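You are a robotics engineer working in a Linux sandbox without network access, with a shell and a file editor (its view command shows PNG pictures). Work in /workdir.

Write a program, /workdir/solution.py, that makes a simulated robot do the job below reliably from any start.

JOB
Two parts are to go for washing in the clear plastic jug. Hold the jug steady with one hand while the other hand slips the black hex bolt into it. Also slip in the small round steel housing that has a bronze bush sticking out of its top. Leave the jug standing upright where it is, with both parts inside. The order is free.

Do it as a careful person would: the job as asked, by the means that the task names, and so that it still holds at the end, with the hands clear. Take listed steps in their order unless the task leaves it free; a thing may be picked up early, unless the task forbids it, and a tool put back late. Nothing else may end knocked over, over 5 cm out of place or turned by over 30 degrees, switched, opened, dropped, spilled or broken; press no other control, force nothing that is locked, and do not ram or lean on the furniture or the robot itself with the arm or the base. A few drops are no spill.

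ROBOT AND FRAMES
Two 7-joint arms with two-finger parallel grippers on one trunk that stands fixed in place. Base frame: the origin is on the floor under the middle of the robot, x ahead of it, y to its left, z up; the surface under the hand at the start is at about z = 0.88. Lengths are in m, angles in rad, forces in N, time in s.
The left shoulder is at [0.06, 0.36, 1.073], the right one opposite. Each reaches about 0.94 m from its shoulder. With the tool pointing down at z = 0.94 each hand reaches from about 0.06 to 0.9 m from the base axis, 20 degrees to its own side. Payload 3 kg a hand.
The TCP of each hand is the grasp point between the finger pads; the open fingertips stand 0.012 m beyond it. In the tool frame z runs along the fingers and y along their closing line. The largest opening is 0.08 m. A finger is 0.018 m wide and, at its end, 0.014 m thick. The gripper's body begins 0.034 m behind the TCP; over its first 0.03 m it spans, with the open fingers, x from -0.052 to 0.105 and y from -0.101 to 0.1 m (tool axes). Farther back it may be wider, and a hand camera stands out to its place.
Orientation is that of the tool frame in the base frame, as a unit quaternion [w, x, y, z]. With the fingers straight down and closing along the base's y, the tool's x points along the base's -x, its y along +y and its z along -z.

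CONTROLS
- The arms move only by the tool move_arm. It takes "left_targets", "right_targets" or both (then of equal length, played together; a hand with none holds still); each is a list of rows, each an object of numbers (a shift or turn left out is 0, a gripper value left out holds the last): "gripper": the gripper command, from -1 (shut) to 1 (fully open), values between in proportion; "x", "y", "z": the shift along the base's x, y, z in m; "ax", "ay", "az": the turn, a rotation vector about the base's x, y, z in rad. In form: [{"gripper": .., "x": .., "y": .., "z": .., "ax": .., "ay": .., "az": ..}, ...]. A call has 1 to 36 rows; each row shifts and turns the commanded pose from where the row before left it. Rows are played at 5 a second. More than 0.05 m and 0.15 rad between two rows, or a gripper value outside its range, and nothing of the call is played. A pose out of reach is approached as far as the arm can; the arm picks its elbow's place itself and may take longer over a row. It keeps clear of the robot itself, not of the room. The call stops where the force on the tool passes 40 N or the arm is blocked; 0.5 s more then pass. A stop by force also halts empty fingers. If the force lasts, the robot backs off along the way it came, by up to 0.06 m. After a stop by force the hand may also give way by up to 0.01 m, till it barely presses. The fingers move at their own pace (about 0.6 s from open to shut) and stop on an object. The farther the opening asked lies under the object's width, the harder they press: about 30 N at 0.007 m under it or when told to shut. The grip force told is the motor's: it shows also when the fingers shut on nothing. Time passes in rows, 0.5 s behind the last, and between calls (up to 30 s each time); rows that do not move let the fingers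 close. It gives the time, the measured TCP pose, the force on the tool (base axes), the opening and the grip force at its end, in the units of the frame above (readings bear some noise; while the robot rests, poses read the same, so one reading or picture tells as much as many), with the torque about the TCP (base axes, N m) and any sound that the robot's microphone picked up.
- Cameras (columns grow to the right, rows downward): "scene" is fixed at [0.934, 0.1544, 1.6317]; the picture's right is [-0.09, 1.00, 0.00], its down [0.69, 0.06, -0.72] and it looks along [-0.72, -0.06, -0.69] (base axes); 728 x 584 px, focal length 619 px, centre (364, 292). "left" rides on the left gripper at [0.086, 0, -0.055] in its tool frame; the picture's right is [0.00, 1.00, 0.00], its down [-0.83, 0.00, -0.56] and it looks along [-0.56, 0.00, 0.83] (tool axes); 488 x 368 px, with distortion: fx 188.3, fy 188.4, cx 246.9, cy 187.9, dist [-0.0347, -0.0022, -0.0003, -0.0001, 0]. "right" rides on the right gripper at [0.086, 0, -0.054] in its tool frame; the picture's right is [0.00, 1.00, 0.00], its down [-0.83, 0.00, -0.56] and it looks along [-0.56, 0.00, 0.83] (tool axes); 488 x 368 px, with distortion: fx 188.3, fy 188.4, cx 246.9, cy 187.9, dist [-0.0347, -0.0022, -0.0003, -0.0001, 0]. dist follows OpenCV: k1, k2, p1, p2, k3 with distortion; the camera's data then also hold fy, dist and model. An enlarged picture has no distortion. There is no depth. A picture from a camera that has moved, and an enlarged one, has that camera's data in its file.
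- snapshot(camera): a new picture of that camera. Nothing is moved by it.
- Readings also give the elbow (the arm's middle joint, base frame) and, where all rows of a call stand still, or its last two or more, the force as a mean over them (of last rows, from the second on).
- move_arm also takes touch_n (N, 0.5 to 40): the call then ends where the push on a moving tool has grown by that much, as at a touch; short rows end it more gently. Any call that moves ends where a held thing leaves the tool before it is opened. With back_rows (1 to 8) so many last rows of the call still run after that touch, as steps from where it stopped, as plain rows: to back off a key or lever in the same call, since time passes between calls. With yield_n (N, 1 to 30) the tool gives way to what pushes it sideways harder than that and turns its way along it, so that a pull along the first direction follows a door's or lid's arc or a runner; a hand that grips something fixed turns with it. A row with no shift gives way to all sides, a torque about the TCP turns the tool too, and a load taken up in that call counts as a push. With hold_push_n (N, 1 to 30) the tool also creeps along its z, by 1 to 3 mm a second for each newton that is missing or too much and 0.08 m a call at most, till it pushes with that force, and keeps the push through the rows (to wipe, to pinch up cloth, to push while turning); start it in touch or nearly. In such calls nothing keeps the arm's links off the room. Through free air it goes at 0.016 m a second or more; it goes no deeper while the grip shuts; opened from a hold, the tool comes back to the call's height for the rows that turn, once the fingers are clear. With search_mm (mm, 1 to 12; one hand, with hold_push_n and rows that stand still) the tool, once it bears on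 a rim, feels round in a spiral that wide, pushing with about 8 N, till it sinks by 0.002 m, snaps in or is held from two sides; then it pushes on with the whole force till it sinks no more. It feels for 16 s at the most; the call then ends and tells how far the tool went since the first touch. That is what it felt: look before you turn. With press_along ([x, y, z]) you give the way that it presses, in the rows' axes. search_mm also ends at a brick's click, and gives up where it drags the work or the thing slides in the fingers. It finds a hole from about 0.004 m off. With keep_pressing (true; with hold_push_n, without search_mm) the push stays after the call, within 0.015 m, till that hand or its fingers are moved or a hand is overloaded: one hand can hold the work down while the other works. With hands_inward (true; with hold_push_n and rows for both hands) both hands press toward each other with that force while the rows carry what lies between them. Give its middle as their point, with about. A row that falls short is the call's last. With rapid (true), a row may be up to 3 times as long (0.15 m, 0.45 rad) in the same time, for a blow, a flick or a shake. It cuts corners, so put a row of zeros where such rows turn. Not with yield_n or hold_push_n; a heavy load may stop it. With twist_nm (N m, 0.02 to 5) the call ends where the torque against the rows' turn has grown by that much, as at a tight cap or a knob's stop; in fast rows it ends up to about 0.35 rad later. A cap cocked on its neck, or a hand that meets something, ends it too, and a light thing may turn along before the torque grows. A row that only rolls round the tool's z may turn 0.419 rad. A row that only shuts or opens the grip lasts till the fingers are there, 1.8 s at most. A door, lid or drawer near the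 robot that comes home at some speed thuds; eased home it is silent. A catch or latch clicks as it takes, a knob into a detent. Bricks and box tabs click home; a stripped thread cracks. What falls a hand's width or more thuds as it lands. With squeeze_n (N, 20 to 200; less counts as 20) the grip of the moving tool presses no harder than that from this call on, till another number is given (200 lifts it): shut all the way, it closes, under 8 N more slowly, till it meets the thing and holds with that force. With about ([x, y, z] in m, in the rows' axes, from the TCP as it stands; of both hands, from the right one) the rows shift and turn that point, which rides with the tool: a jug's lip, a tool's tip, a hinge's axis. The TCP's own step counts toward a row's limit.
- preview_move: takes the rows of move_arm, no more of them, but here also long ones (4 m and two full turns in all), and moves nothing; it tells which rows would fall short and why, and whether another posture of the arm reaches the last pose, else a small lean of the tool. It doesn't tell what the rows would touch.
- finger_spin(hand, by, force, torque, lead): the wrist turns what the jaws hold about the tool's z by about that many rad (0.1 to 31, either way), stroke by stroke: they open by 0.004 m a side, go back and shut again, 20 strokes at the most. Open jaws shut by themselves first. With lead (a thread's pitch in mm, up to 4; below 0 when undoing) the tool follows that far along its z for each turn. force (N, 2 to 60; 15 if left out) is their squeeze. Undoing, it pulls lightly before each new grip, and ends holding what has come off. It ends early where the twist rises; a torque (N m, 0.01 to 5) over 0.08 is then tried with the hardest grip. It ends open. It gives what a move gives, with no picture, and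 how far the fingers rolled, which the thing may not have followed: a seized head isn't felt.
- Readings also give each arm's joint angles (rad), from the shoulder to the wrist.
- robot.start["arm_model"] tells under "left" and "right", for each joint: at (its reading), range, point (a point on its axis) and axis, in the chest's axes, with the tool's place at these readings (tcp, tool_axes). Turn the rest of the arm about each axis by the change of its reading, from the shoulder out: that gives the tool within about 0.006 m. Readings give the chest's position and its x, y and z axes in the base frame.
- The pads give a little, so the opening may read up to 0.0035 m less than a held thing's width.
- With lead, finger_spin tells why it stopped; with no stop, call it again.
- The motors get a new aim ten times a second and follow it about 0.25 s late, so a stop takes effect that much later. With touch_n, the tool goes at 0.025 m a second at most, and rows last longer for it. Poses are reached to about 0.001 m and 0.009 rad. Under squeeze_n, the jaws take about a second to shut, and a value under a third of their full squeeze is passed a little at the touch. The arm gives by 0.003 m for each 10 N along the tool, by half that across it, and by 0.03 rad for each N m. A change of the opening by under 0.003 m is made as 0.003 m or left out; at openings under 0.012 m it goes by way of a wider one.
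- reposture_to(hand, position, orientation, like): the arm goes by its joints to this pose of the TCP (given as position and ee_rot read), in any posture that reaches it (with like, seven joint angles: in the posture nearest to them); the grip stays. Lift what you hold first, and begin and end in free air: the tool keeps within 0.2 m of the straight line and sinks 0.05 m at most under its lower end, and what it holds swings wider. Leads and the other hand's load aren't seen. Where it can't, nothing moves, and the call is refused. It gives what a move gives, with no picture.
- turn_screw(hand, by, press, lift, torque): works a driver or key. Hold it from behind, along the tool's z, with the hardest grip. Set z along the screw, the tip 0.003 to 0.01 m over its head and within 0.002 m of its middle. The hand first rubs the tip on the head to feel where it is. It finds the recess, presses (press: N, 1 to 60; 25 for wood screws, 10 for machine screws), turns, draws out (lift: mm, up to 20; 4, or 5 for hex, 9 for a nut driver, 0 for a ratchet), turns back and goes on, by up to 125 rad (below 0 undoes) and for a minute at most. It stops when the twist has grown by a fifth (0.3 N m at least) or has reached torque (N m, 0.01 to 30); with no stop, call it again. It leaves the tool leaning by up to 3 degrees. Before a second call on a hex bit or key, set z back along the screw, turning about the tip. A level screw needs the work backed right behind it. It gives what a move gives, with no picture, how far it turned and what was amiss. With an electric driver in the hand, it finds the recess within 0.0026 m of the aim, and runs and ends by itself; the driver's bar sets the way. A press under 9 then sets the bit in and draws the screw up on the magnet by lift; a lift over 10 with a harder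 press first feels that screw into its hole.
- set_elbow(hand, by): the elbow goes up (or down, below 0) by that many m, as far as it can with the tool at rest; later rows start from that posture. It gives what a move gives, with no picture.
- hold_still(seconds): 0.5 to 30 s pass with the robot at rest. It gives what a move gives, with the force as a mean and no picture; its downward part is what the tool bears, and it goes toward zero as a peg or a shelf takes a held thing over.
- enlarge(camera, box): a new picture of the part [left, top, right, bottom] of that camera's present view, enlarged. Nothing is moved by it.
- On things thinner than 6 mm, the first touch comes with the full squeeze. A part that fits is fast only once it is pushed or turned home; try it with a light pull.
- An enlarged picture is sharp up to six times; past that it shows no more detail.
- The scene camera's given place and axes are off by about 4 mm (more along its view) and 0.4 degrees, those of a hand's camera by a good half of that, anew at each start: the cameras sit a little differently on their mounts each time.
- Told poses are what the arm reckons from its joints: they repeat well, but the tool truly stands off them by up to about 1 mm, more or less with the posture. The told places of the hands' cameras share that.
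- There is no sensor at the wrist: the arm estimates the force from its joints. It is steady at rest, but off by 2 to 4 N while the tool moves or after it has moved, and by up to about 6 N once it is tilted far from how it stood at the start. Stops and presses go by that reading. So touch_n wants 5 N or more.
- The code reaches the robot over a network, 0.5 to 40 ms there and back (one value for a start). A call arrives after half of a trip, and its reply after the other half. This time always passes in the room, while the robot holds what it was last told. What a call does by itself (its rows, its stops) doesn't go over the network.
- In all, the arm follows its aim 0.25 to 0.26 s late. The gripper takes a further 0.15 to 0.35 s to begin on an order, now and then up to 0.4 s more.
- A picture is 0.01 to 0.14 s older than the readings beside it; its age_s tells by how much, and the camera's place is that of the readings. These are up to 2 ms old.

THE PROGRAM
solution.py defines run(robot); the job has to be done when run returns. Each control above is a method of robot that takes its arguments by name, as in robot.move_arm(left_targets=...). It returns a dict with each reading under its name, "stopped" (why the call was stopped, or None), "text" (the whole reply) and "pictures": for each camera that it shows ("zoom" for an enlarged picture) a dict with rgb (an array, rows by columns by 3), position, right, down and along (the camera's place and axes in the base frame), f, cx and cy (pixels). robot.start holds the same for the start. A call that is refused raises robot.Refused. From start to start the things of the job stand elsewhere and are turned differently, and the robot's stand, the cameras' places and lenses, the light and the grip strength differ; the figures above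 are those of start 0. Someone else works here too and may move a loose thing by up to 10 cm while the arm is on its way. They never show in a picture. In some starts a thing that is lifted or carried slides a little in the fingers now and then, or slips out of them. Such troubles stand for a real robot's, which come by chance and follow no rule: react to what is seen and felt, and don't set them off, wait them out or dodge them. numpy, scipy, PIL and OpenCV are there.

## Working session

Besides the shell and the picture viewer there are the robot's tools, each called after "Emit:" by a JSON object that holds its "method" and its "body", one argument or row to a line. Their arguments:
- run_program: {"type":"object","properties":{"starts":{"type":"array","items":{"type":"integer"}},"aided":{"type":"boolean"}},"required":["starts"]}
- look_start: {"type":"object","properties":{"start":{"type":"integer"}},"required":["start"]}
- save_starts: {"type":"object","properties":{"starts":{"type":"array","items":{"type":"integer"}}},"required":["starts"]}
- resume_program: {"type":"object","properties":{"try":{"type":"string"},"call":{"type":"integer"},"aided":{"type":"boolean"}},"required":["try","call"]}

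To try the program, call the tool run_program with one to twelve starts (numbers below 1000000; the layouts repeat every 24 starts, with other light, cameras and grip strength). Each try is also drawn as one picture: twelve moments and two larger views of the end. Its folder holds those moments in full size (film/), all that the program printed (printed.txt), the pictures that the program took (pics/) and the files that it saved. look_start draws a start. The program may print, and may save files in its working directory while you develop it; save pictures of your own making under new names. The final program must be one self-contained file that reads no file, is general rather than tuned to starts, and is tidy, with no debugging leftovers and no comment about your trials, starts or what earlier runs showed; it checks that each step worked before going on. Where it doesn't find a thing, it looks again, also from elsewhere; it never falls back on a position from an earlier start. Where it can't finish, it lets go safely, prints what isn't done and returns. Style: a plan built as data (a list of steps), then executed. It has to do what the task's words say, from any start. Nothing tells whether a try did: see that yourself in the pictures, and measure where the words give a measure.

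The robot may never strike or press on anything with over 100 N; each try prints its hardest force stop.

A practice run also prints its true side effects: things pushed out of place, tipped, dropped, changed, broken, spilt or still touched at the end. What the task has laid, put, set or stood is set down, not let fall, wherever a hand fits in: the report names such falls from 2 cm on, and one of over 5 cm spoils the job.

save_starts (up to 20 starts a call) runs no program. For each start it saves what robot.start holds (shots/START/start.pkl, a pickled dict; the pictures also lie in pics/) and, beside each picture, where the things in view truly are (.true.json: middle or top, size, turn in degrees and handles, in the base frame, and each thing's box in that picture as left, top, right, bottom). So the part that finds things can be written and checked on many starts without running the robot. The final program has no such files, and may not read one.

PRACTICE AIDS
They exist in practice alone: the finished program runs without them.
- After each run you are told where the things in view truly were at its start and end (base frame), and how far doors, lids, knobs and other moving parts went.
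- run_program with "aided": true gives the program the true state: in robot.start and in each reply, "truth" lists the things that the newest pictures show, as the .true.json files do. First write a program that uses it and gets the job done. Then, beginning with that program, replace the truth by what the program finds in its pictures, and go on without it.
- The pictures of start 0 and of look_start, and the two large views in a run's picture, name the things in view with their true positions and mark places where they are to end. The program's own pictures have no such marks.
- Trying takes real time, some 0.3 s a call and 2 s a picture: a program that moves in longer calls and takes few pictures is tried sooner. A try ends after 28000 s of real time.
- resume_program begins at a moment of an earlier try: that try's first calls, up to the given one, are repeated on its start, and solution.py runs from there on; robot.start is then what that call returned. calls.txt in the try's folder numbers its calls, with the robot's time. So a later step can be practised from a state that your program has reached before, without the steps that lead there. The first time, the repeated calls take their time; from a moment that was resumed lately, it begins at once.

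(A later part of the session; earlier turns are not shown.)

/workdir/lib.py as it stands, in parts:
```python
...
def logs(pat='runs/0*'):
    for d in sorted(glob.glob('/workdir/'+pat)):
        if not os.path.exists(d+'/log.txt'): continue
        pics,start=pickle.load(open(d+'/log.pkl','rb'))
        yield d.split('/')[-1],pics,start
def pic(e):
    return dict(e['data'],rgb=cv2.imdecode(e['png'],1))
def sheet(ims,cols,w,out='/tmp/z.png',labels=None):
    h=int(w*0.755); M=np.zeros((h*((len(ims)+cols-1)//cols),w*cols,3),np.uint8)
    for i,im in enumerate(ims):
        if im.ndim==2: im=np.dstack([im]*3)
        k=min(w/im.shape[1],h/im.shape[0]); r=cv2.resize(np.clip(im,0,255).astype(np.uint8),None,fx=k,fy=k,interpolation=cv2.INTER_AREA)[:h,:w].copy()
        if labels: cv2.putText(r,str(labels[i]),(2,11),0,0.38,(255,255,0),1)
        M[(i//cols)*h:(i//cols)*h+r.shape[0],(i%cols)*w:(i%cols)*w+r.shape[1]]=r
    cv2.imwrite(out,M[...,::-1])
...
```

```bash
cd /workdir && cat src/see.py src/dev_truth.py src/dev_log.py
```

```text
# ---------------------------------------------------------------- seeing

EDGE, DARK, AROUND, BRONZE = range(4)
import os
RES, WC, WE, CT = (float(v) for v in os.environ.get("K", "0.8,0.4,1.5,0.45").split(","))
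SLANTS = 12


def project(camera, points):
    """Pixels (..., 2) and depths of points of the base frame."""
    local = (points - camera["position"]) @ np.column_stack([camera["right"], camera["down"], camera["along"]])
    depth = local[..., 2]
    flat = local[..., :2] / np.maximum(depth, 0.01)[..., None]
    if camera.get("dist") is not None:
        square = np.minimum((flat * flat).sum(-1, keepdims=True), 4)
        flat = flat * (1 + camera["dist"][0] * square + camera["dist"][1] * square ** 2)
    return flat * (camera["f"], camera.get("fy", camera["f"])) + (camera["cx"], camera["cy"]), depth


def marks(centre, along, cue=EDGE, weight=1.0, radius=0.0, side=1.0, slope=0.0, spread=np.zeros(3)):
    """Places on a model that show a cue. With a radius they lie on one side of a tube's silhouette, as seen by the camera."""
    count = len(centre)
    vectors = dict(centre=centre, along=unit(along), spread=spread)
    numbers = dict(weight=weight, radius=radius, side=side, slope=slope)
    return Table(cue=np.full(count, cue), **{name: np.broadcast_to(v, (count, 3)) for name, v in vectors.items()},
                 **{name: np.broadcast_to(v, count)[:, None] for name, v in numbers.items()})


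def circle_marks(radius, z, count, cue=EDGE, weight=1.0):
    points = ring(radius, z, count)
    return marks(points, np.roll(points, -1, 0) - np.roll(points, 1, 0), cue, weight)


def tube_marks(centre, along, radius, **options):
    return Table.joined([marks(centre, along, radius=radius, side=side, **options) for side in (1, -1)])


def wall_marks(radius, low, high, count, slope=0.0, **options):
    z = low + (np.arange(count) + 0.5) * (high - low) / count
    return tube_marks(np.outer(z, UP), UP, radius + slope * z, slope=slope, **options)


def jug_marks():
    handle = np.insert(polyline(HANDLE_LINE, 22), 1, 0, axis=1)
    return Table.joined([
        circle_marks(rim_radius(np.linspace(0, 2 * np.pi, 64, endpoint=False)), JUG_HEIGHT, 64),
        circle_marks(FOOT_RADIUS - 0.0025, JUG_FLOOR, 32, weight=0.8),
        wall_marks(FOOT_RADIUS, 0, JUG_HEIGHT, 16, slope=(RIM_RADIUS - FOOT_RADIUS) / JUG_HEIGHT),
        tube_marks(handle, np.gradient(handle, axis=0), 0.0045, spread=np.array([0, HANDLE_WIDTH / 2 - 0.0045, 0]))])


def housing_marks():
    (flange, _, step), (boss, _, shoulder), (bush, _, top) = HOUSING_STACK
    return Table.joined([
        circle_marks(flange, 0, 28), circle_marks(flange, step, 28), circle_marks(boss, shoulder, 24),
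        circle_marks(bush, top, 14), circle_marks(bush, 0, 14, weight=0.5),
        wall_marks(flange, 0, step, 1), wall_marks(boss, step, shoulder, 3), wall_marks(bush, shoulder, top, 3),
        circle_marks(0.0295, step, 12, DARK), circle_marks(0.023, 0, 12, DARK), circle_marks(flange, step / 2, 12, DARK),
        circle_marks(flange + 0.007, step / 2, 14, AROUND),
        circle_marks(bush, (shoulder + top) / 2, 10, BRONZE), circle_marks(bush - 0.001, top, 8, BRONZE)])


def bolt_marks():
    (shank, tip, neck), (head, _, end) = BOLT_STACK
    return Table.joined([
        wall_marks(shank, tip, neck, 12), wall_marks(head, neck, end, 2),
        circle_marks(shank, tip, 10, weight=0.8), circle_marks(head, neck, 12, weight=0.5), circle_marks(head, end, 12),
        *[circle_marks(shank, z, 5, DARK) for z in np.linspace(tip + 0.003, neck - 0.003, 8)],
        circle_marks(head, (neck + end) / 2, 8, DARK), circle_marks(shank, end, 4, DARK),
        wall_marks(shank + 0.004, tip, neck - 0.004, 5, cue=AROUND), wall_marks(head + 0.004, neck, end, 1, cue=AROUND),
        circle_marks(shank, tip - 0.005, 6, AROUND, WE), circle_marks(head, end + 0.006, 6, AROUND, WE)])


MARKS = {"jug": jug_marks(), "housing": housing_marks(), "bolt": bolt_marks()}
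STACKS = {"jug": (), "housing": HOUSING_STACK, "bolt": BOLT_STACK}


def trace(table, stack, eye):
    """Where the marks lie in the model's frame for each place (n, 3) of the eye, and how much each counts from there."""
    sight = eye[:, None] - table.centre
    height = (sight * table.along).sum(-1, keepdims=True)
    toward = sight - height * table.along
    distance = np.linalg.norm(toward, axis=-1, keepdims=True) + 1e-9
    across = np.cross(table.along, toward) * table.side / distance
    lean = np.minimum((table.radius + table.slope * height) / distance, 1)
    points = table.centre + table.radius * (across * np.sqrt(np.maximum(1 - lean ** 2, 0)) + toward * lean / distance)
    points += table.spread * np.sign((across * table.spread).sum(-1, keepdims=True))
    weight = (table.weight * (lean < 1) * distance / np.hypot(distance, height))[..., 0]
    (x, y, z), (dx, dy, dz) = np.moveaxis(points, -1, 0), np.moveaxis(sight + 1e-9, -1, 0)
    nearest = -(x * dx + y * dy) / (dx * dx + dy * dy)
    for radius, low, high in stack:
        a, b = (low + 0.0003 - z) / dz, (high - 0.0003 - z) / dz
        first, last = np.maximum(np.minimum(a, b), 0), np.maximum(a, b)
        t = np.clip(nearest, first, last)
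        weight *= (last <= 0) | (np.hypot(x + t * dx, y + t * dy) > radius - 0.0005)
    return points, weight


import os
KL, KN, KO, SA, SL = 0, 1.5, 0.5, 1.0, 4
RES, WC, WE, CT = (float(v) for v in os.environ.get("K", "0.8,0.4,1.5,0.45").split(","))


def edge_filters(angle):
    """Kernels that answer to a step and to a thin line whose normal lies at this angle."""
    y, x = np.mgrid[-12:13, -12:13]
    across, along = (x * np.cos(angle) + y * np.sin(angle)) / SA, (y * np.cos(angle) - x * np.sin(angle)) / SL
    bell = np.exp(-(across ** 2 + along ** 2) / 2)
    kernels = [bell * (shape - (bell * shape).sum() / bell.sum()) for shape in (across, across ** 2)]
    return [(kernel / np.linalg.norm(kernel)).astype(np.float32) for kernel in kernels]


EDGE_FILTERS = [edge_filters(angle) for angle in np.arange(SLANTS) * np.pi / SLANTS]


class View:
    """A picture prepared for matching: brightness, edges by their slant, bronze colour, and where the robot hides it."""

    def __init__(self, picture, hidden=()):
        self.camera = picture
        colour = np.log(cv2.GaussianBlur(picture["rgb"].astype(np.float32), (0, 0), 0.7) + 10)
        self.bright = colour.mean(-1)
        self.dim = cv2.morphologyEx(self.bright, cv2.MORPH_OPEN, np.ones((3, 3), np.uint8))
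        self.tint = colour - self.bright[..., None]
        self.tint -= np.median(self.tint, (0, 1))
        red, green, blue = np.moveaxis(self.tint, -1, 0)
        self.bronze = np.clip(np.minimum((red - blue - 0.25) / 0.3, (green - blue) / 0.1), 0, 1) * (red - green > 0.1)
        energy = np.array([sum(cv2.filter2D(self.bright, -1, kernel) ** 2 for kernel in pair) for pair in EDGE_FILTERS])
        level = energy.mean(0)
        self.edges = np.maximum(energy - level, 0) / (energy + KL * level + KN * np.median(level))
        self.clear = np.ones(self.bright.shape, np.uint8)
        for points in hidden:
            pixels, depth = project(picture, points)
            if np.mean(depth > 0.015) > 0.9:
                cv2.fillConvexPoly(self.clear, cv2.convexHull(np.clip(pixels[depth > 0.015], -9999, 9999).astype(np.int32)), 0)
        self.clear[[0, -1]] = self.clear[:, [0, -1]] = 0
        self.spread_edges = {}

    def cells(self, points):
        """Rows and columns of points; those outside the picture come to lie on its border, which is never clear."""
        pixels, depth = project(self.camera, points)
        pixels = np.clip(pixels * (depth > 0.02)[..., None], 0, np.array(self.clear.shape[::-1]) - 1).astype(np.intp)
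        return pixels[..., 1], pixels[..., 0]

    def pixels_per_metre(self, points):
        return self.camera["f"] / max(np.median(project(self.camera, points)[1]), 0.1)

    def edges_within(self, reach):
        """For each slant, how well the best edge within that many pixels fits it, less what fits the opposite slant."""
        if reach not in self.spread_edges:
            disc = cv2.getStructuringElement(cv2.MORPH_ELLIPSE, (2 * reach + 1,) * 2)
            best = np.array([cv2.dilate(edge, disc) for edge in self.edges])
            self.spread_edges[reach] = best - KO * np.roll(best, SLANTS // 2, 0)
        return self.spread_edges[reach]

    def score(self, kind, pos, rot, slack, table=None):
        """How well the picture bears out each pose (pos: n x 3, rot: n x 3 x 3), to within slack."""
        table = table or MARKS[kind]
        points, weight = trace(table, STACKS[kind], apply(inverse(rot), self.camera["position"] - pos))
        points = points @ inverse(rot) + pos[:, None]
        rows, columns = self.cells(points)
        seen = weight * self.clear[rows, columns]

        def mean(cue, values, doubt=0.0):
            share = seen * (table.cue == cue)
            return (share * values).sum(1) / (share.sum(1) + doubt + 1e-6)

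        step = project(self.camera, points + 0.002 * table.along @ inverse(rot))[0] - project(self.camera, points)[0]
        slant = np.rint((np.arctan2(step[..., 1], step[..., 0]) / np.pi + 0.5) * SLANTS).astype(int) % SLANTS
        edges = self.edges_within(int(slack * self.pixels_per_metre(pos) + 0.4))[slant, rows, columns]
        score = mean(EDGE, edges, 0.3 * ((weight - seen) * (table.cue == EDGE)).sum(1))
        if kind == "jug":
            return score
        bright, dim = self.bright[rows, columns], self.dim[rows, columns]
        darker = mean(DARK, np.clip((mean(AROUND, bright)[:, None] - dim - 0.15) / CT, 0, 1), 0.5)
        lighter = mean(AROUND, np.clip((bright - mean(DARK, dim)[:, None] - 0.15) / CT, 0, 1), 0.5)
        bronze = mean(BRONZE, 2 * self.bronze[rows, columns] - 0.7, 3.0)
        share = WC if kind == "bolt" else 0.25
        return (1 - share) * score + share * darker * lighter + 0.2 * bronze


def resting(kind, slope):
    """Height of a part's origin and its orientation as it rests on the bench with its axis at this slope, pointing along x."""
    rot = turn(np.eye(3)[1], np.pi / 2 - slope)
    return -min(z * np.sin(slope) - r * np.cos(slope) for r, *ends in STACKS[kind] for z in ends), rot


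def attitudes(kind):
    """The ways a thing can rest: offset of its origin from the bench point under its middle, orientation, and whether its turn shows."""
    if kind == "jug":
        return Table.of([dict(offset=np.zeros(3), rot=turn(UP, yaw), turns=True) for yaw in np.radians(np.arange(0, 360, 7.5))])
    ways = [(0.07, yaw) for yaw in YAWS] if kind == "bolt" else [(-0.408, yaw) for yaw in YAWS] + [(np.pi / 2, 0), (-np.pi / 2, 0)]
    rows = []
    for slope, yaw in ways:
        height, rot = resting(kind, slope)
        rot = turn(UP, yaw) @ rot
        rows.append(dict(offset=UP * height - MIDDLES[kind] * rot[:, 2] * (1 - UP), rot=rot, turns=abs(slope) < 1))
    return Table.of(rows)


MIDDLES = {"jug": 0.0, "housing": 0.012, "bolt": 0.0}
ATTITUDES = {kind: attitudes(kind) for kind in MARKS}
GRID = {"jug": 0.006, "housing": 0.005, "bolt": 0.004}
JUG_BODY = Table.joined([circle_marks(RIM_RADIUS, JUG_HEIGHT, 28), circle_marks(FOOT_RADIUS, JUG_FLOOR, 12),
                         wall_marks(FOOT_RADIUS, 0, JUG_HEIGHT, 5, slope=(RIM_RADIUS - FOOT_RADIUS) / JUG_HEIGHT)])


def in_batches(function, *columns):
    return np.concatenate([function(*(c[i:i + 1500] for c in columns)) for i in range(0, len(columns[0]), 1500)])


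def leaders(places, scores, apart, count):
    """Indices of the best places that lie apart from each other."""
    scores, chosen = np.array(scores, float), []
    while len(chosen) < count and np.isfinite(scores).any():
        chosen.append(scores.argmax())
        scores[np.linalg.norm(places - places[chosen[-1]], axis=1) < apart] = -np.inf
    return chosen


def promising(view, kind, places):
    """The bench points that are worth trying: under a round outline for the jug, at a small dark patch for a part."""
    rise = UP * {"jug": 0.08, "housing": 0.008, "bolt": 0.008}[kind]
    places = places[view.clear[view.cells(places + rise)] > 0]
    if not len(places):
        return places
    if kind == "jug":
        merit = in_batches(lambda p: view.score(kind, p, np.tile(np.eye(3), (len(p), 1, 1)), 0.7 * GRID[kind], JUG_BODY), places)
        return places[leaders(places, merit, 0.001, max(len(places) // 150, 30))]
    size, near = (int(metres * view.pixels_per_metre(places)) | 1 for metres in ((0.09, 0.07) if kind == "housing" else (0.03, 0.008)))
    dent = cv2.morphologyEx(view.dim, cv2.MORPH_BLACKHAT, np.ones((size, size), np.uint8))
    merit = np.clip(dent - 0.25, 0, 0.7) + (kind == "housing") * np.minimum(3 * view.bronze * cv2.dilate(dent, np.ones((9, 9))), 2)
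    merit = cv2.blur(merit * view.clear, (near, near))[view.cells(places + rise)]
    return places[np.argsort(-merit)[:min(max(len(places) // 40, 250), (merit > 0.02).sum())]]


def polish(view, kind, pos, rot, turns):
    """The best pose near a rough one, with its score. It may slide a little along the line of sight, as the camera's place is not exact."""
    level, sight = pos[2], unit(pos - view.camera["position"])
    for step in GRID[kind] * np.array([0.5, 0.5, 0.25, 0.25, 0.1]):
        spin = turn(UP, np.array([0, -1, 1, -2, 2]) * step / {"jug": 0.07, "housing": 0.025, "bolt": 0.02}[kind] if turns else np.zeros(1))
        shifts = step * np.array(list(product((0, -1, 1), repeat=3))) @ np.array([(1, 0, 0), (0, 1, 0), 2 * sight])
        poses, rots = np.repeat(pos + shifts, len(spin), 0), np.tile(spin @ rot, (len(shifts), 1, 1))
        scores = view.score(kind, poses, rots, 0.6 * step) - 500 * (poses[:, 2] - level) ** 2
        pos, rot = poses[scores.argmax()], rots[scores.argmax()]
    return scores.max(), Thing(kind, pos, rot)


def matches(view, kind, low, high, floor=BENCH, count=4):
    """The best poses of a thing that rests between two corners (x, y) of the bench, as (score, thing), best first."""
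    axes = [np.arange(a, b, GRID[kind]) for a, b in zip(low, high)]
    places = promising(view, kind, np.stack(np.meshgrid(*axes, floor), -1).reshape(-1, 3))
    if not len(places):
        return []
    ways = ATTITUDES[kind]
    ways, places = ways[np.tile(np.arange(len(ways.rot)), len(places))], np.repeat(places, len(ways.rot), 0)
    pos = places + ways.offset
    scores = in_batches(lambda p, r: view.score(kind, p, r, 0.7 * GRID[kind]), pos, ways.rot)
    pointing = ways.rot[:, :, 0 if kind == "jug" else 2]
    chosen = leaders(np.column_stack([places, 0.025 * pointing]), scores, 0.02, 2 * count)
    return sorted((polish(view, kind, pos[i], ways.rot[i], ways.turns[i]) for i in chosen), key=lambda match: -match[0])


def true_thing(kind, truth):
    by = {t['name']: t for t in truth or []}
    t = by.get({'jug': 'measuring jug', 'housing': 'bush housing', 'bolt': 'hex bolt'}[kind])
    if t is None: return None
    c, a = np.array(t['centre']), np.radians(t['yaw'])
    if kind == 'jug': return Thing(kind, np.r_[(c - 0.015 * heading(a))[:2], BENCH], turn(UP, a))
    if kind == 'housing':
        if t['tilt'] < 20: return Thing(kind, c - 0.015 * UP, np.eye(3))
        b = [u for u in truth if u['name'].endswith('bronze bush') and np.linalg.norm(np.subtract(u['centre'], c)) < 0.03]
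        if not b: return None
        ax = -np.array(b[0]['axis']) if 'axis' in b[0] else np.subtract(b[0]['centre'], c)
        ax = unit(ax); return Thing(kind, c - 0.015 * ax, tool_frame(ax, UP))
    return Thing(kind, c, tool_frame(turn(UP, a - np.pi / 2) @ np.array([0.9976, 0, 0.07]), UP))
def find(self, kind):
    LOG['tag'] = 'find ' + kind
    t = true_thing(kind, self.rig.readings['truth'])
    if t is None or self.rig.readings['t'] > 0:
        self.rig.picture('scene'); t = true_thing(kind, self.rig.readings['truth'])
    if t is not None: self.rig.picture('scene', t.pos + UP * (0.08 if kind == 'jug' else 0.01), 0.15 if kind == 'jug' else 0.08)
    if kind in self.last_seen:
        free = [h for h in HANDS if h not in self.held]
        if free:
            h = min(free, key=lambda h: np.linalg.norm(self.rig.pose(h)[0] - self.last_seen[kind]))
            self.go_near(h, vantages(self.last_seen[kind], 0.36)); self.rig.fingers(h, 0.08)
            self.rig.picture(h); t = true_thing(kind, self.rig.readings['truth']) or t
    if t is None: self.clear_hands(); raise Setback('not seen')
    if kind != 'jug' and self.in_jug(t.pos): self.delivered.add(kind); return
    self.things[kind] = t
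def look_closely(self, kind, hand):
    LOG['tag'] = 'close ' + kind
    t = self.things[kind]
    self.rig.picture(hand, t.pos + UP * (0.08 if kind == 'jug' else 0.01), 0.14 if kind == 'jug' else 0.08)
    return true_thing(kind, self.rig.readings['truth'])
def inspect(self):
    LOG['tag'] = 'inspect'
    self.rig.picture('scene')
    self.rig.picture('scene', self.things['jug'].pos + UP * 0.08, 0.15)
    self.finished = True
Job.find, Job.look_closely, Job.inspect = find, look_closely, inspect


import pickle, time, builtins
LOG = dict(pics=[], truth={}, t0=time.time(), lines=[])
def note(*a): LOG['lines'].append(' '.join(map(str, a)))
def print(*a): note(*a); builtins.print(*[str(x).replace('Planning anew: ', '').replace('the ', '')[:70] for x in a])
_call = Rig.call
def logged_call(self, control, **a):
    r = _call(self, control, **a)
    for t in r.get('truth') or []:
        old = LOG['truth'].get(t['name'])
        if t['name'] in ('measuring jug', 'bush housing', 'hex bolt'):
            if old is None or np.linalg.norm(np.subtract(old['centre'], t['centre'])) > 0.002 or abs(old['yaw'] - t['yaw']) > 2:
                if not (LOG['job'].hand_with(t['name'].split()[1]) and t['name'] != 'measuring jug' and control != 'enlarge'):
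                    note('      truth', t['name'], t['centre'], t['yaw'], t['tilt'], 'after', control)
                LOG['truth'][t['name']] = t
    LOG['n'] = LOG.get('n', 0) + 1
    if r.get('stopped') or 'heard' in r.get('text', ''): note('      !', control, 'call', LOG['n'], r.get('stopped'), 'heard' in r['text'] and r['text'][r['text'].index('heard'):][:40], {h: (self.readings[h + '_position'], self.width(h), self.readings[h + '_force']) for h in HANDS})
    for name, p in (r.get('pictures') or {}).items():
        if control in ('snapshot', 'enlarge'):
            LOG['pics'].append(dict(n=LOG['n'], name=name, camera=a.get('camera'), tag=LOG.get('tag'), data={k: v for k, v in p.items() if k != 'rgb'}, png=cv2.imencode('.png', np.ascontiguousarray(p['rgb']))[1], truth=r.get('truth'),
                q={h: self.posture(h) for h in HANDS}, width={h: self.width(h) for h in HANDS}, pose={h: self.pose(h) for h in HANDS}, held={h: (g.kind, vars(g.move)) for h, g in LOG['job'].held.items()},
                things={k: (t.pos, t.rot) for k, t in LOG['job'].things.items()}, delivered=set(LOG['job'].delivered)))
    return r
Rig.call = logged_call
def wrap(name):
    f = getattr(Job, name)
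    def g(self, *a, **k):
        LOG['job'] = self; t = time.process_time()
        note(f"[{self.rig.readings['t']:.0f}s c{LOG.get('n', 0)}] {name}", *[x for x in a if isinstance(x, str)], *[f"pos{np.round(x.pos, 3)} z{np.round(x.rot[:, 2], 2)} w{getattr(x, 'width', 0):.3f} c{x.cost:.1f}" for x in a if isinstance(x, Moves)])
        r = f(self, *a, **k)
        if name == 'plan': note('    ', [s[0].__name__ for s in r], f'{time.process_time() - t:.1f}s cpu')
        if name in ('take',): note('     width', self.rig.width(a[0]), self.rig.readings[a[0] + '_grip_force'])
        return r
    g.__name__ = name
    setattr(Job, name, g)
for _n in ('plan', 'hold', 'pick', 'slip_in', 'take', 'enter', 'stand_by', 'release', 'clear_hands', 'find', 'inspect'): wrap(_n)
_run = run
def run(robot):
    try: _run(robot)
    finally:
        pickle.dump((LOG['pics'], {k: v for k, v in robot.start.items()}), open('log.pkl', 'wb'))
        open('log.txt', 'w').write('\n'.join(LOG['lines']) + '\n')
        builtins.print('cpu', round(time.process_time()), 'real', round(time.time() - LOG['t0']), 'finished', LOG['job'].finished)
```

```bash
cd /workdir && cat lib.py tstart.py tclose.py; ls runs; ls runs/013_start1 | head
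```

```text
import pickle,glob,json,sys,time,os
exec(''.join(open(f'/workdir/src/{n}.py').read() for n in ('head','kin','plan','see')))
exec(open('/workdir/src/dev_truth.py').read().split('def find(')[0])
def logs(pat='runs/0*'):
    for d in sorted(glob.glob('/workdir/'+pat)):
        if not os.path.exists(d+'/log.txt'): continue
        pics,start=pickle.load(open(d+'/log.pkl','rb'))
        yield d.split('/')[-1],pics,start
def pic(e):
    return dict(e['data'],rgb=cv2.imdecode(e['png'],1))
def sheet(ims,cols,w,out='/tmp/z.png',labels=None):
    h=int(w*0.755); M=np.zeros((h*((len(ims)+cols-1)//cols),w*cols,3),np.uint8)
    for i,im in enumerate(ims):
        if im.ndim==2: im=np.dstack([im]*3)
        k=min(w/im.shape[1],h/im.shape[0]); r=cv2.resize(np.clip(im,0,255).astype(np.uint8),None,fx=k,fy=k,interpolation=cv2.INTER_AREA)[:h,:w].copy()
        if labels: cv2.putText(r,str(labels[i]),(2,11),0,0.38,(255,255,0),1)
        M[(i//cols)*h:(i//cols)*h+r.shape[0],(i%cols)*w:(i%cols)*w+r.shape[1]]=r
    cv2.imwrite(out,M[...,::-1])
def hidden_for(arms,q,pose,width,held,camera):
    out=[]; sphere=unit(np.array([v for v in product((-1,0,1),repeat=3) if any(v)]))
    for h in HANDS:
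        arm=arms[h]; pos,rot=pose[h]; n=arm.arm_balls-3
        out+=[c+r*sphere for c,r in zip(arm.balls(q[h])[:n+(0 if camera==h else 3)],arm.radius)]
        boxes=hand_boxes(width[h])+np.array([[-0.003],[0.003]])
        out+=[box_points([b],0.02)@rot.T+pos for b in (boxes[[0,5,6,7,8]] if camera==h else boxes)]
        if h in held and held[h][0]!='jug': out.append(1.1*carried(held[h][0],held[h][1]['load'])@rot.T+pos)
    return out
def shrunk(e):
    p=pic(e); kind=e['tag'].split()[-1]; t=true_thing(kind,e['truth']) if kind in ('bolt','housing') and e['name']=='zoom' else None
    if t is None: return p
    k=min(1,project(p,t.pos)[1]/p['f']*1000/RES)
    return dict(p,rgb=cv2.resize(p['rgb'],None,fx=k,fy=k,interpolation=cv2.INTER_AREA),f=p['f']*k,cx=p['cx']*k,cy=p['cy']*k)
def view_of(e,arms): return View(shrunk(e),hidden_for(arms,e['q'],e['pose'],e['width'],e['held'],e['camera']))
def start_views(st):
    arms={h:Arm(st,h) for h in HANDS}; q={h:np.array(st[h+'_joint angles']) for h in HANDS}; pose={h:(np.array(st[h+'_position']),from_quat(st[h+'_ee_rot'])) for h in HANDS}
    return {c:View(p,hidden_for(arms,q,pose,{h:0.08 for h in HANDS},{},c)) for c,p in st['pictures'].items()}
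def err(a,b):
    ax=0 if a.kind=='jug' else 2
    return 1000*np.linalg.norm((a.pos-b.pos)[:2]),np.degrees(np.arccos(np.clip(a.rot[:,ax]@b.rot[:,ax],-1,1)))
def draw(view,t,im=None,col=(0,255,0)):
    im=(view.camera['rgb']*(0.5+0.5*view.clear[...,None])*1.5).clip(0,255).astype(np.uint8) if im is None else im
    P,w=trace(MARKS[t.kind],STACKS[t.kind],((view.camera['position']-t.pos)@t.rot)[None]); px=project(view.camera,t.place(P[0]))[0]
    for (u,v),ww,c in zip(px,w[0],MARKS[t.kind].cue):
        if ww>0.1 and c==EDGE and abs(u)+abs(v)<9999: cv2.circle(im,(int(u),int(v)),int(im.shape[0]>300),col,-1)
    return im
exec(open('/workdir/lib.py').read())
from offl import load
LOW,HIGH=np.array([0.3,-0.5]),np.array([0.95,0.5])
for s in map(int,sys.argv[1:]):
    st,T=load(s); V=start_views(st); o=f'{s:2d}'; t0=time.time()
    for kind in ('jug','housing','bolt'):
        o+=' |'; 
        for c,v in V.items():
            m=matches(v,kind,LOW,HIGH,count=4); d=[np.linalg.norm((u.pos-T[kind].pos)[:2]) for _,u in m]
            g=max([sc for (sc,_),x in zip(m,d) if x<0.022],default=0); b=max([sc for (sc,_),x in zip(m,d) if x>0.035],default=0)
            o+=f" {100*g:2.0f}/{100*b:2.0f}{' ' if g>b else '*'}"
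    print(o,f'{time.time()-t0:.0f}s',flush=True)
exec(open('/workdir/lib.py').read())
kind=sys.argv[1]; pat=sys.argv[2] if len(sys.argv)>2 else 'runs/0*'; R=[]; bad=[]
for n,pics,st in logs(pat):
    arms={h:Arm(st,h) for h in HANDS}; cnt=0
    for e in pics:
        if e['name']!='zoom' or not e['tag'].endswith(kind): continue
        t=true_thing(kind,e['truth'])
        if t is None: continue
        cnt+=1
        if cnt>9: break
        v=view_of(e,arms); t0=time.time(); c=t.pos[:2]+0.0013
        m=matches(v,kind,c-0.04,c+0.04)
        if not m: print(n,e['n'],'none'); continue
        d,a=err(m[0][1],t); false=max([s for s,u in m if err(u,t)[0]>15 or err(u,t)[1]>25],default=0)
        R.append((e['camera']=='scene',m[0][0],false,d,a,time.time()-t0))
        if d>(14 if e['camera']=='scene' else 5) or a>(4 if kind=='jug' else 8) or m[0][0]-false<0.02: bad.append((draw(v,m[0][1]),f"{n[1:3]}s{n[9:]} {e['n']} {m[0][0]:.2f}/{false:.2f} {d:.0f}mm {a:.0f}d"))
R=np.array(R); np.set_printoptions(precision=2,suppress=True,linewidth=150)
for sc in (0,1):
    r=R[R[:,0]==sc]; print('scene' if sc else 'hand',len(r))
    for i,nm in enumerate(['score','false','mm','deg','s']): print('  ',nm,np.percentile(r[:,i+1],[0,5,25,50,75,95,100]))
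print(len(bad),'bad')
if bad: sheet([b[0] for b in bad[:12]],4,340,f'/tmp/{kind}.png',labels=[b[1] for b in bad[:12]])
003_start12
003_start16
004_start7
005_start7
006_start4
007_start22
008_start23
009_start0
009_start1
010_start0
010_start1
010_start7
011_start0
011_start1
011_start10
011_start12
011_start13
011_start14
011_start2
011_start4
012_start0
012_start1
012_start2
012_start3
012_start4
012_start5
013_start1
013_start10
013_start11
013_start12
013_start23
013_start6
013_start7
013_start8
013_start9
calls.txt
film
film.png
log.pkl
log.txt
pics
printed.txt
solution.py
```

View /workdir/runs/013_start1/film.png

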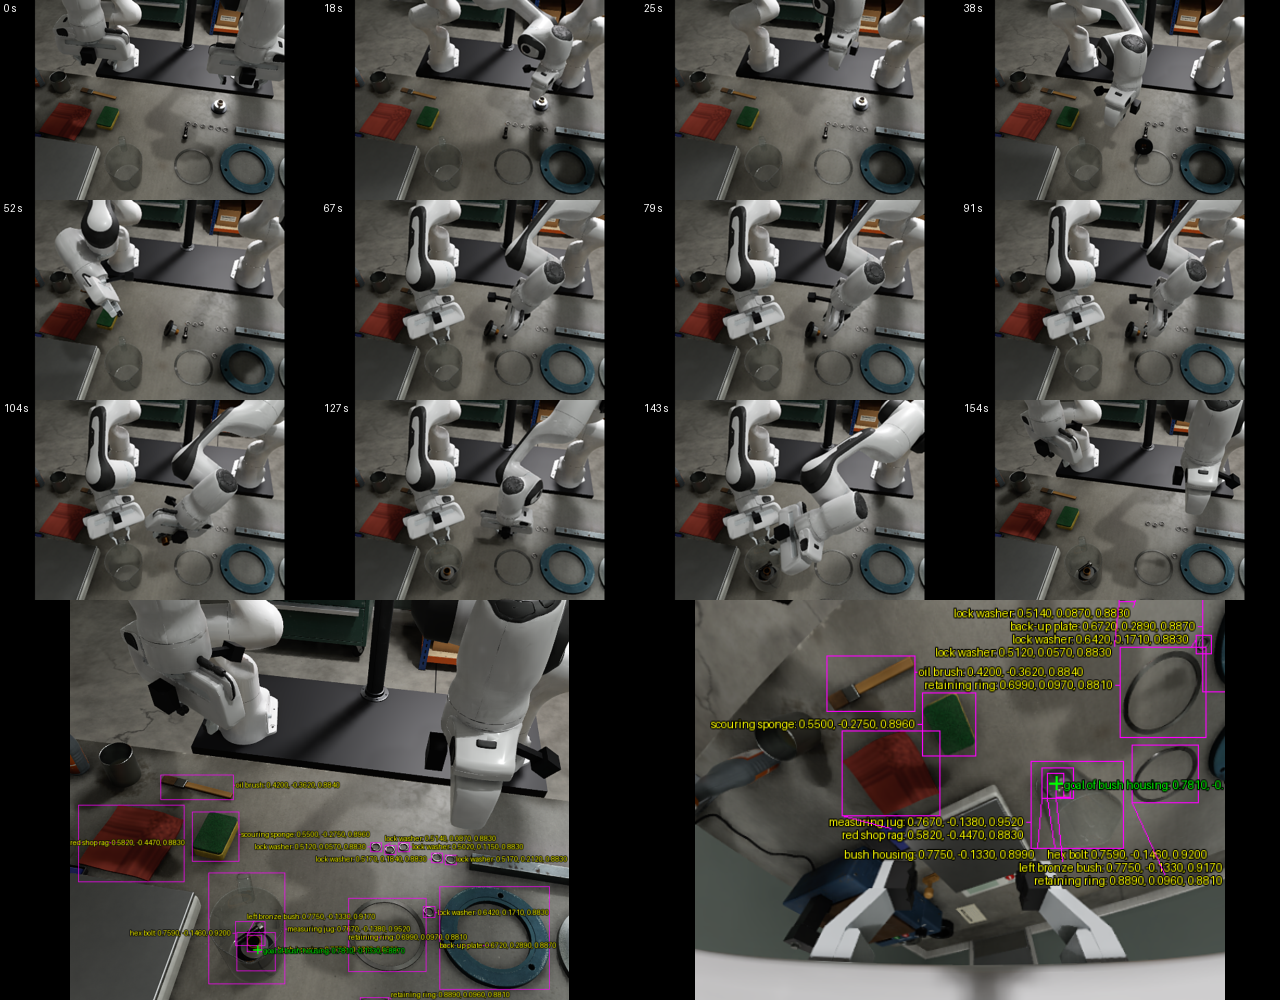

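```bash
cd /workdir && cat runs/013_start1/log.txt | cut -c1-220 | head -90
```

```text
[0s c0] plan
     ['find', 'find', 'find'] 0.0s cpu
[0s c0] find jug
      truth measuring jug [0.767, -0.138, 0.952] -160.0 0 after enlarge
      truth hex bolt [0.562, 0.052, 0.888] 89.0 86 after enlarge
      truth bush housing [0.408, 0.183, 0.895] 135.0 0 after enlarge
[0s c1] find housing
[0s c2] find bolt
[0s c3] plan
     ['stand_by', 'pick', 'stand_by', 'hold', 'slip_in', 'make_room', 'stand_by', 'pick', 'stand_by', 'hold', 'slip_in'] 1.9s cpu
[0s c3] stand_by left pos[0.408 0.183 0.902] z[ 0.  0. -1.] w0.049 c0.1
[4s c4] pick right housing pos[0.408 0.183 0.902] z[ 0.  0. -1.] w0.049 c0.1
[9s c9] take right housing pos[0.408 0.183 0.902] z[ 0.  0. -1.] w0.049 c0.1
[9s c9] enter right pos[0.408 0.183 0.902] z[ 0.  0. -1.] w0.049 c0.1
     width 0.0479 25.7
      ! move_arm call 12 stopped in row 7 (right hand): the held thing left the tool; the commanded pose is now the measured one False {'left': ([0.6398, 0.4489, 1.2399], 0.08, [-1.9, 1.3, 1.5]), 'right': ([0.4079, 0.183
Planning anew: the housing has slipped from the right hand.
[16s c12] plan
     ['release'] 0.0s cpu
[16s c12] release right
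[18s c13] plan
     ['find'] 0.0s cpu
[18s c13] find housing
[21s c18] plan
     ['stand_by', 'pick', 'stand_by', 'hold', 'slip_in', 'make_room', 'stand_by', 'pick', 'stand_by', 'hold', 'slip_in'] 1.9s cpu
[21s c18] stand_by left pos[0.39  0.19  0.902] z[ 0.  0. -1.] w0.049 c0.1
[25s c19] pick right housing pos[0.39  0.19  0.902] z[ 0.  0. -1.] w0.049 c0.1
[30s c24] take right housing pos[0.39  0.19  0.902] z[ 0.  0. -1.] w0.049 c0.1
[30s c24] enter right pos[0.39  0.19  0.902] z[ 0.  0. -1.] w0.049 c0.1
     width 0.0479 25.9
[36s c27] stand_by right pos[ 0.691 -0.166  0.992] z[ 0.81  0.3  -0.5 ] w0.022 c0.3
      ! reposture_to call 28 stopped (right hand): the held thing left the tool; the commanded pose is now the measured one heard: thud
stopped (right hand): the he {'left': ([0.6389, 0.4563, 1.2384], 0.08, [-2.5, 2.8, -1.5]), 'right': ([0.573, 0.0209, 1.05], 0.0128, [5.9, 0.5, 4.2])}
Planning anew: the housing has slipped from the right hand.
[38s c28] plan
     ['release'] 0.0s cpu
[38s c28] release right
      ! hold_still call 29 stopped (right hand): the force on the tool passed its limit at 43 N (the readings are from after the stop); the commanded pose is now the measured one False {'left': ([0.6367, 0.4571, 1.2375],
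[38s c29] plan
     ['find'] 0.0s cpu
[38s c29] find housing
      truth bush housing [0.63, 0.045, 0.908] 144.0 121 after enlarge
      truth bush housing [0.596, -0.003, 0.908] -141.0 114 after reposture_to
      truth bush housing [0.568, -0.007, 0.908] -72.0 114 after move_arm
[42s c34] plan
     ['stand_by', 'hold', 'pick', 'slip_in', 'pick', 'slip_in'] 2.2s cpu
[42s c34] stand_by left pos[ 0.691 -0.166  0.992] z[ 0.72  0.48 -0.5 ] w0.022 c0.7
[46s c35] hold right pos[ 0.691 -0.166  0.992] z[ 0.72  0.48 -0.5 ] w0.022 c0.7
[57s c45] take right jug pos[ 0.691 -0.166  0.992] z[ 0.72  0.48 -0.5 ] w0.022 c0.7
[57s c45] enter right pos[ 0.691 -0.166  0.992] z[ 0.72  0.48 -0.5 ] w0.022 c0.7
     width 0.0221 17.9
[62s c47] pick left housing pos[0.569 0.001 0.909] z[-0.03 -0.41 -0.91] w0.049 c0.2
[68s c52] take left housing pos[0.569 0.001 0.909] z[-0.03 -0.41 -0.91] w0.049 c0.2
[68s c52] enter left pos[0.569 0.001 0.909] z[-0.03 -0.41 -0.91] w0.049 c0.2
     width 0.0476 26.0
      ! move_arm call 55 stopped in row 5 (left hand): the held thing left the tool; the commanded pose is now the measured one False {'left': ([0.5703, 0.0274, 0.9664], 0.0017, [1.1, -1.2, -4.7]), 'right': ([0.6912, -0.
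Planning anew: the housing has slipped from the left hand.
[75s c55] plan
     ['release'] 0.0s cpu
[75s c55] release left
[79s c57] plan
     ['find'] 0.0s cpu
[79s c57] find housing
[85s c63] plan
     ['pick', 'slip_in', 'pick', 'slip_in'] 2.2s cpu
[85s c63] pick left housing pos[0.574 0.006 0.909] z[ 0.02 -0.41 -0.91] w0.049 c0.2
[95s c69] take left housing pos[0.574 0.006 0.909] z[ 0.02 -0.41 -0.91] w0.049 c0.2
[95s c69] enter left pos[0.574 0.006 0.909] z[ 0.02 -0.41 -0.91] w0.049 c0.2
     width 0.0476 26.0
[102s c72] slip_in left
[109s c76] enter left pos[ 0.777 -0.118  1.047] z[ 0.21 -0.78 -0.59] w0.000 c1.5
      ! move_arm call 78 None heard: thud
stops so far: 1, the hardest {'left': ([0.7774, -0.1175, 1.0474], 0.0586, [0.3, 0.7, -1.4]), 'right': ([0.6916, -0.1654, 0.9919], 0.0221, [4.0, -2.0, 1.9])}
[116s c79] pick left bolt pos[0.563 0.052 0.894] z[ 0.  0. -1.] w0.012 c0.1
[124s c86] take left bolt pos[0.563 0.052 0.894] z[-0.  0. -1.] w0.012 c0.1
[124s c86] enter left pos[0.563 0.052 0.894] z[-0.  0. -1.] w0.012 c0.1
     width 0.0113 26.0
[131s c89] slip_in left
[136s c93] enter left pos[ 0.78  -0.128  1.027] z[ 0.21 -0.78 -0.59] w0.000 c1.2
[143s c97] plan
     ['clear_hands', 'inspect'] 0.0s cpu
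[143s c97] clear_hands
[143s c97] stand_by left
[149s c101] stand_by right
[154s c104] inspect
```

```bash
cd /workdir && export OMP_NUM_THREADS=1 OPENBLAS_NUM_THREADS=1 && cat > /tmp/a.py <<'E'
exec(open('/workdir/lib.py').read())
ims=[];lab=[]
for n,pics,st in logs('runs/013*'):
    for a,b in zip(pics,pics[1:]):
        if a['tag']=='close jug' and b['tag']=='close jug' and len(b['delivered'])>len(a['delivered']) and len(ims)<24:
            ims+=[pic(a)['rgb']*1.3,pic(b)['rgb']*1.3]; lab+=[n,str(b['delivered'])]
sheet(ims,6,240,labels=lab)
E
python3 /tmp/a.py
```

```text
(no output)
```

View /tmp/z.png

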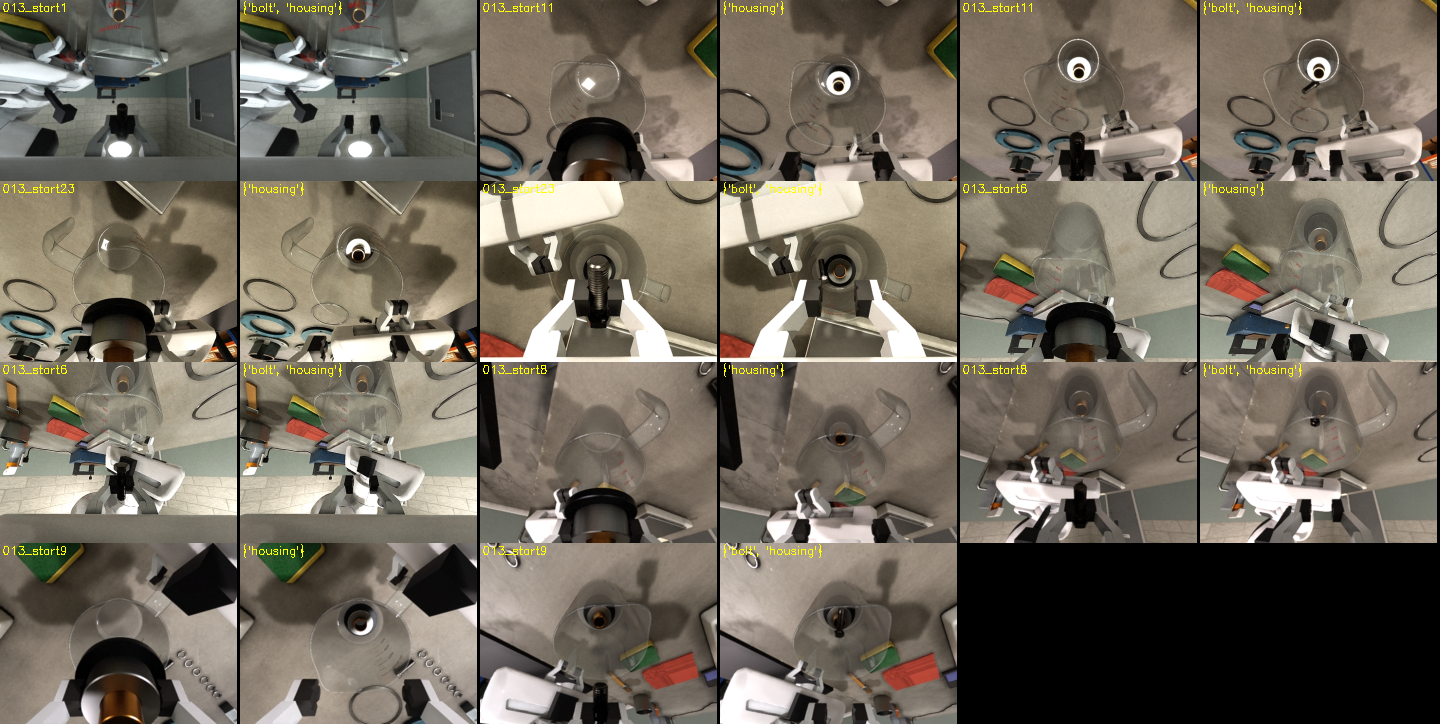

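```bash
cd /workdir && export OMP_NUM_THREADS=1 OPENBLAS_NUM_THREADS=1 && cut -c1-150 runs/013_start9/calls.txt | sed -n 1,50p; cat offl.py; cat /tmp/rnd.py 2>/dev/null | head -30
```

```text
1 0.0 s enlarge
2 0.1 s enlarge
3 0.1 s enlarge
4 5.7 s reposture_to
5 6.8 s reposture_to
6 7.9 s move_arm
7 7.9 s enlarge
8 9.3 s reposture_to
9 10.7 s reposture_to
10 10.7 s enlarge
11 12.0 s move_arm
12 12.7 s move_arm
13 15.6 s move_arm
14 18.9 s move_arm
15 20.3 s reposture_to
16 21.7 s reposture_to
17 22.8 s move_arm
18 22.8 s enlarge
19 24.0 s move_arm
20 25.1 s move_arm
21 28.0 s move_arm
22 29.6 s move_arm
23 31.5 s move_arm
24 33.4 s reposture_to
25 34.9 s reposture_to
26 36.4 s reposture_to
27 36.4 s enlarge
28 37.1 s move_arm
29 40.4 s move_arm
30 42.2 s move_arm
31 43.7 s move_arm
32 43.7 s enlarge
33 44.9 s reposture_to
34 46.1 s reposture_to
35 47.4 s move_arm
36 47.4 s enlarge
37 48.9 s move_arm
38 50.0 s move_arm
39 53.0 s move_arm
40 54.5 s move_arm
41 56.4 s move_arm
42 58.2 s reposture_to
43 60.4 s reposture_to
44 62.5 s reposture_to
45 62.5 s enlarge
46 63.3 s move_arm
47 67.8 s move_arm
48 69.3 s move_arm
49 71.2 s move_arm
50 71.2 s enlarge
import pickle,time,json,sys
exec(''.join(open(f'/workdir/src/{n}.py').read() for n in ('head','kin','plan')))
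def true_things(th):
    o={}
    for t in th:
        if t['name']=='measuring jug':
            a=np.radians(t['yaw']); c=np.array(t['centre'])-0.015*heading(a); c[2]=BENCH; o['jug']=Thing('jug',c,turn(UP,a))
        if t['name']=='bush housing': o['housing']=Thing('housing',np.array(t['centre'])-0.015*UP,np.eye(3))
        if t['name']=='hex bolt':
            ax=turn(UP,np.radians(t['yaw']-90))@np.array([0.9976,0,0.07]); o['bolt']=Thing('bolt',np.array(t['centre']),tool_frame(ax,UP))
    return o
def load(s):
    st=pickle.load(open(f'/workdir/shots/{s}/start.pkl','rb')); th=[]
    for c in ['scene','left','right']: th+=json.load(open(f'/workdir/shots/{s}/pics/000_{c}.true.json'))['things']
    return st,true_things(th)
def describe(arms,T,res):
    if res is None: return 'NONE'
    hand,hold,er=res; j=T['jug']
    s=f"{hand} w{hold.width:.3f} loc{np.round((hold.pos-j.pos)@j.rot,3)} z{np.round(hold.rot[:,2],2)} camup{hold.rot[2,0]:.1f} c{hold.cost:.1f}"
    for e in er: s+=f" | {e.kind} g{e.pick.group} early{int(e.early)} c{e.cost:.1f} pc{e.pick.cost:.1f}"
    return s
if __name__=='__main__':
    for s in map(int,sys.argv[1:]):
        st,T=load(s); arms={h:Arm(st,h) for h in HANDS}; t=time.time()
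        res=choose(arms,T['jug'],[T['housing'],T['bolt']],{},0) or choose(arms,T['jug'],[T['housing'],T['bolt']],{},0.8)
        print(s,describe(arms,T,res),f'{time.time()-t:.0f}s',flush=True)
import sys; sys.path.insert(0,'/workdir')
from offl import *
seed=int(sys.argv[1]); rng=np.random.default_rng(seed)
for k in range(int(sys.argv[2])):
    s=rng.integers(24); st,T=load(s); arms={h:Arm(st,h) for h in HANDS}
    j=T['jug']; 
    while 1:
        p=j.pos+heading(rng.uniform(0,7))*rng.uniform(0.04,0.1)
        if min(np.linalg.norm((p-T[n].pos)[:2]) for n in ('housing','bolt'))>0.11 and p[0]>0.4: break
    j=Thing('jug',p,turn(UP,rng.uniform(-0.5,0.5))@j.rot); T['jug']=j; t=time.time()
    res=choose(arms,j,[T['housing'],T['bolt']],{},0) or choose(arms,j,[T['housing'],T['bolt']],{},0.8)
    print(s,np.round(p[:2],2),round(np.degrees(np.arctan2(j.rot[1,0],j.rot[0,0]))),describe(arms,T,res),f'{time.time()-t:.0f}s',flush=True)
```

```bash
cd /workdir && export OMP_NUM_THREADS=1 OPENBLAS_NUM_THREADS=1 && python3 offl.py $(seq 0 23) | cut -c1-200
```

```text
0 left w0.022 loc[0.095 0.    0.112] z[ 0.82  0.28 -0.5 ] camup0.9 c0.6 | housing g0 early0 c1.0 pc0.2 | bolt g0 early0 c0.5 pc0.2 3s
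1 left w0.022 loc[ 0.095 -0.     0.112] z[ 0.81  0.3  -0.5 ] camup0.9 c0.3 | housing g0 early1 c3.1 pc0.1 | bolt g0 early1 c2.7 pc0.1 2s
2 left w0.022 loc[0.095 0.    0.112] z[ 0.49 -0.12 -0.87] camup-0.5 c0.2 | housing g2 early0 c1.8 pc0.4 | bolt g0 early1 c2.9 pc0.1 3s
3 right w0.003 loc[-0.062  0.014  0.151] z[ 0.28  0.87 -0.4 ] camup0.9 c3.4 | housing g2 early0 c2.2 pc0.4 | bolt g0 early0 c1.8 pc1.0 2s
4 right w0.022 loc[ 0.095 -0.     0.112] z[ 0.82 -0.27 -0.5 ] camup0.9 c0.7 | housing g1 early0 c1.1 pc0.1 | bolt g0 early0 c0.5 pc0.2 4s
5 right w0.022 loc[0.095 0.    0.112] z[-0.05  0.86 -0.5 ] camup0.9 c0.6 | housing g0 early0 c0.9 pc0.1 | bolt g0 early0 c0.4 pc0.1 3s
6 right w0.022 loc[0.084 0.    0.133] z[-0.15  0.46 -0.88] camup-0.2 c1.1 | housing g2 early0 c2.8 pc0.3 | bolt g0 early0 c3.2 pc2.5 2s
7 left w0.022 loc[ 0.095 -0.     0.112] z[ 0.87 -0.   -0.5 ] camup0.9 c0.4 | housing g0 early1 c2.9 pc0.1 | bolt g0 early1 c2.6 pc0.1 2s
8 left w0.022 loc[0.095 0.    0.112] z[-0.55 -0.67 -0.5 ] camup0.9 c0.5 | housing g2 early1 c3.2 pc0.3 | bolt g0 early1 c2.4 pc0.1 4s
9 right w0.022 loc[0.095 0.    0.112] z[ 0.5   0.06 -0.87] camup-0.5 c0.3 | housing g1 early0 c1.3 pc0.2 | bolt g0 early0 c3.8 pc3.2 4s
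10 left w0.022 loc[ 0.095 -0.     0.112] z[ 0.81  0.3  -0.5 ] camup0.9 c0.4 | housing g1 early0 c2.8 pc1.5 | bolt g0 early1 c2.7 pc0.1 2s
11 left w0.022 loc[ 0.095 -0.     0.112] z[ 0.47 -0.73 -0.5 ] camup0.9 c0.8 | housing g3 early0 c2.3 pc1.3 | bolt g0 early1 c2.5 pc0.1 3s
12 left w0.022 loc[ 0.095 -0.     0.112] z[ 0.87  0.02 -0.5 ] camup0.9 c0.6 | housing g0 early1 c3.0 pc0.2 | bolt g0 early1 c2.6 pc0.1 2s
13 left w0.022 loc[0.095 0.    0.112] z[ 0.82  0.27 -0.5 ] camup0.9 c0.4 | housing g0 early1 c2.9 pc0.1 | bolt g0 early1 c2.6 pc0.1 2s
14 left w0.022 loc[0.095 0.    0.112] z[-0.64 -0.58 -0.5 ] camup0.9 c0.2 | housing g2 early0 c1.2 pc0.2 | bolt g0 early1 c3.2 pc0.9 3s
15 left w0.022 loc[0.095 0.    0.112] z[ 0.71 -0.5  -0.5 ] camup0.9 c0.9 | housing g3 early0 c2.1 pc1.1 | bolt g0 early1 c2.5 pc0.1 3s
16 right w0.022 loc[0.084 0.    0.133] z[-0.21  0.44 -0.88] camup-0.2 c1.0 | housing g2 early0 c2.7 pc0.2 | bolt g0 early0 c2.1 pc1.4 2s
17 right w0.022 loc[0.095 0.    0.112] z[ 0.47  0.16 -0.87] camup-0.5 c0.4 | housing g2 early0 c1.4 pc0.3 | bolt g0 early0 c0.8 pc0.2 4s
18 left w0.022 loc[ 0.095 -0.     0.112] z[ 0.86 -0.08 -0.5 ] camup0.9 c0.5 | housing g0 early1 c3.1 pc0.1 | bolt g0 early1 c2.8 pc0.1 2s
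19 left w0.022 loc[ 0.095 -0.     0.112] z[ 0.37 -0.33 -0.87] camup-0.5 c0.3 | housing g1 early1 c3.3 pc0.2 | bolt g0 early0 c0.7 pc0.1 3s
20 right w0.022 loc[ 0.095 -0.     0.112] z[-0.74  0.45 -0.5 ] camup0.9 c0.6 | housing g0 early0 c1.0 pc0.1 | bolt g0 early0 c0.7 pc0.4 3s
21 left w0.022 loc[0.095 0.    0.112] z[ 0.38 -0.78 -0.5 ] camup0.9 c1.2 | housing g0 early1 c2.9 pc0.1 | bolt g0 early0 c1.3 pc0.9 4s
22 right w0.022 loc[0.095 0.    0.112] z[-0.5   0.07 -0.87] camup-0.5 c0.3 | housing g2 early0 c1.3 pc0.3 | bolt g0 early1 c3.4 pc0.9 3s
23 left w0.003 loc[-0.062 -0.014  0.151] z[ 0.45 -0.8  -0.4 ] camup0.9 c2.9 | housing g0 early1 c5.2 pc0.1 | bolt g0 early1 c3.4 pc0.1 5s
```

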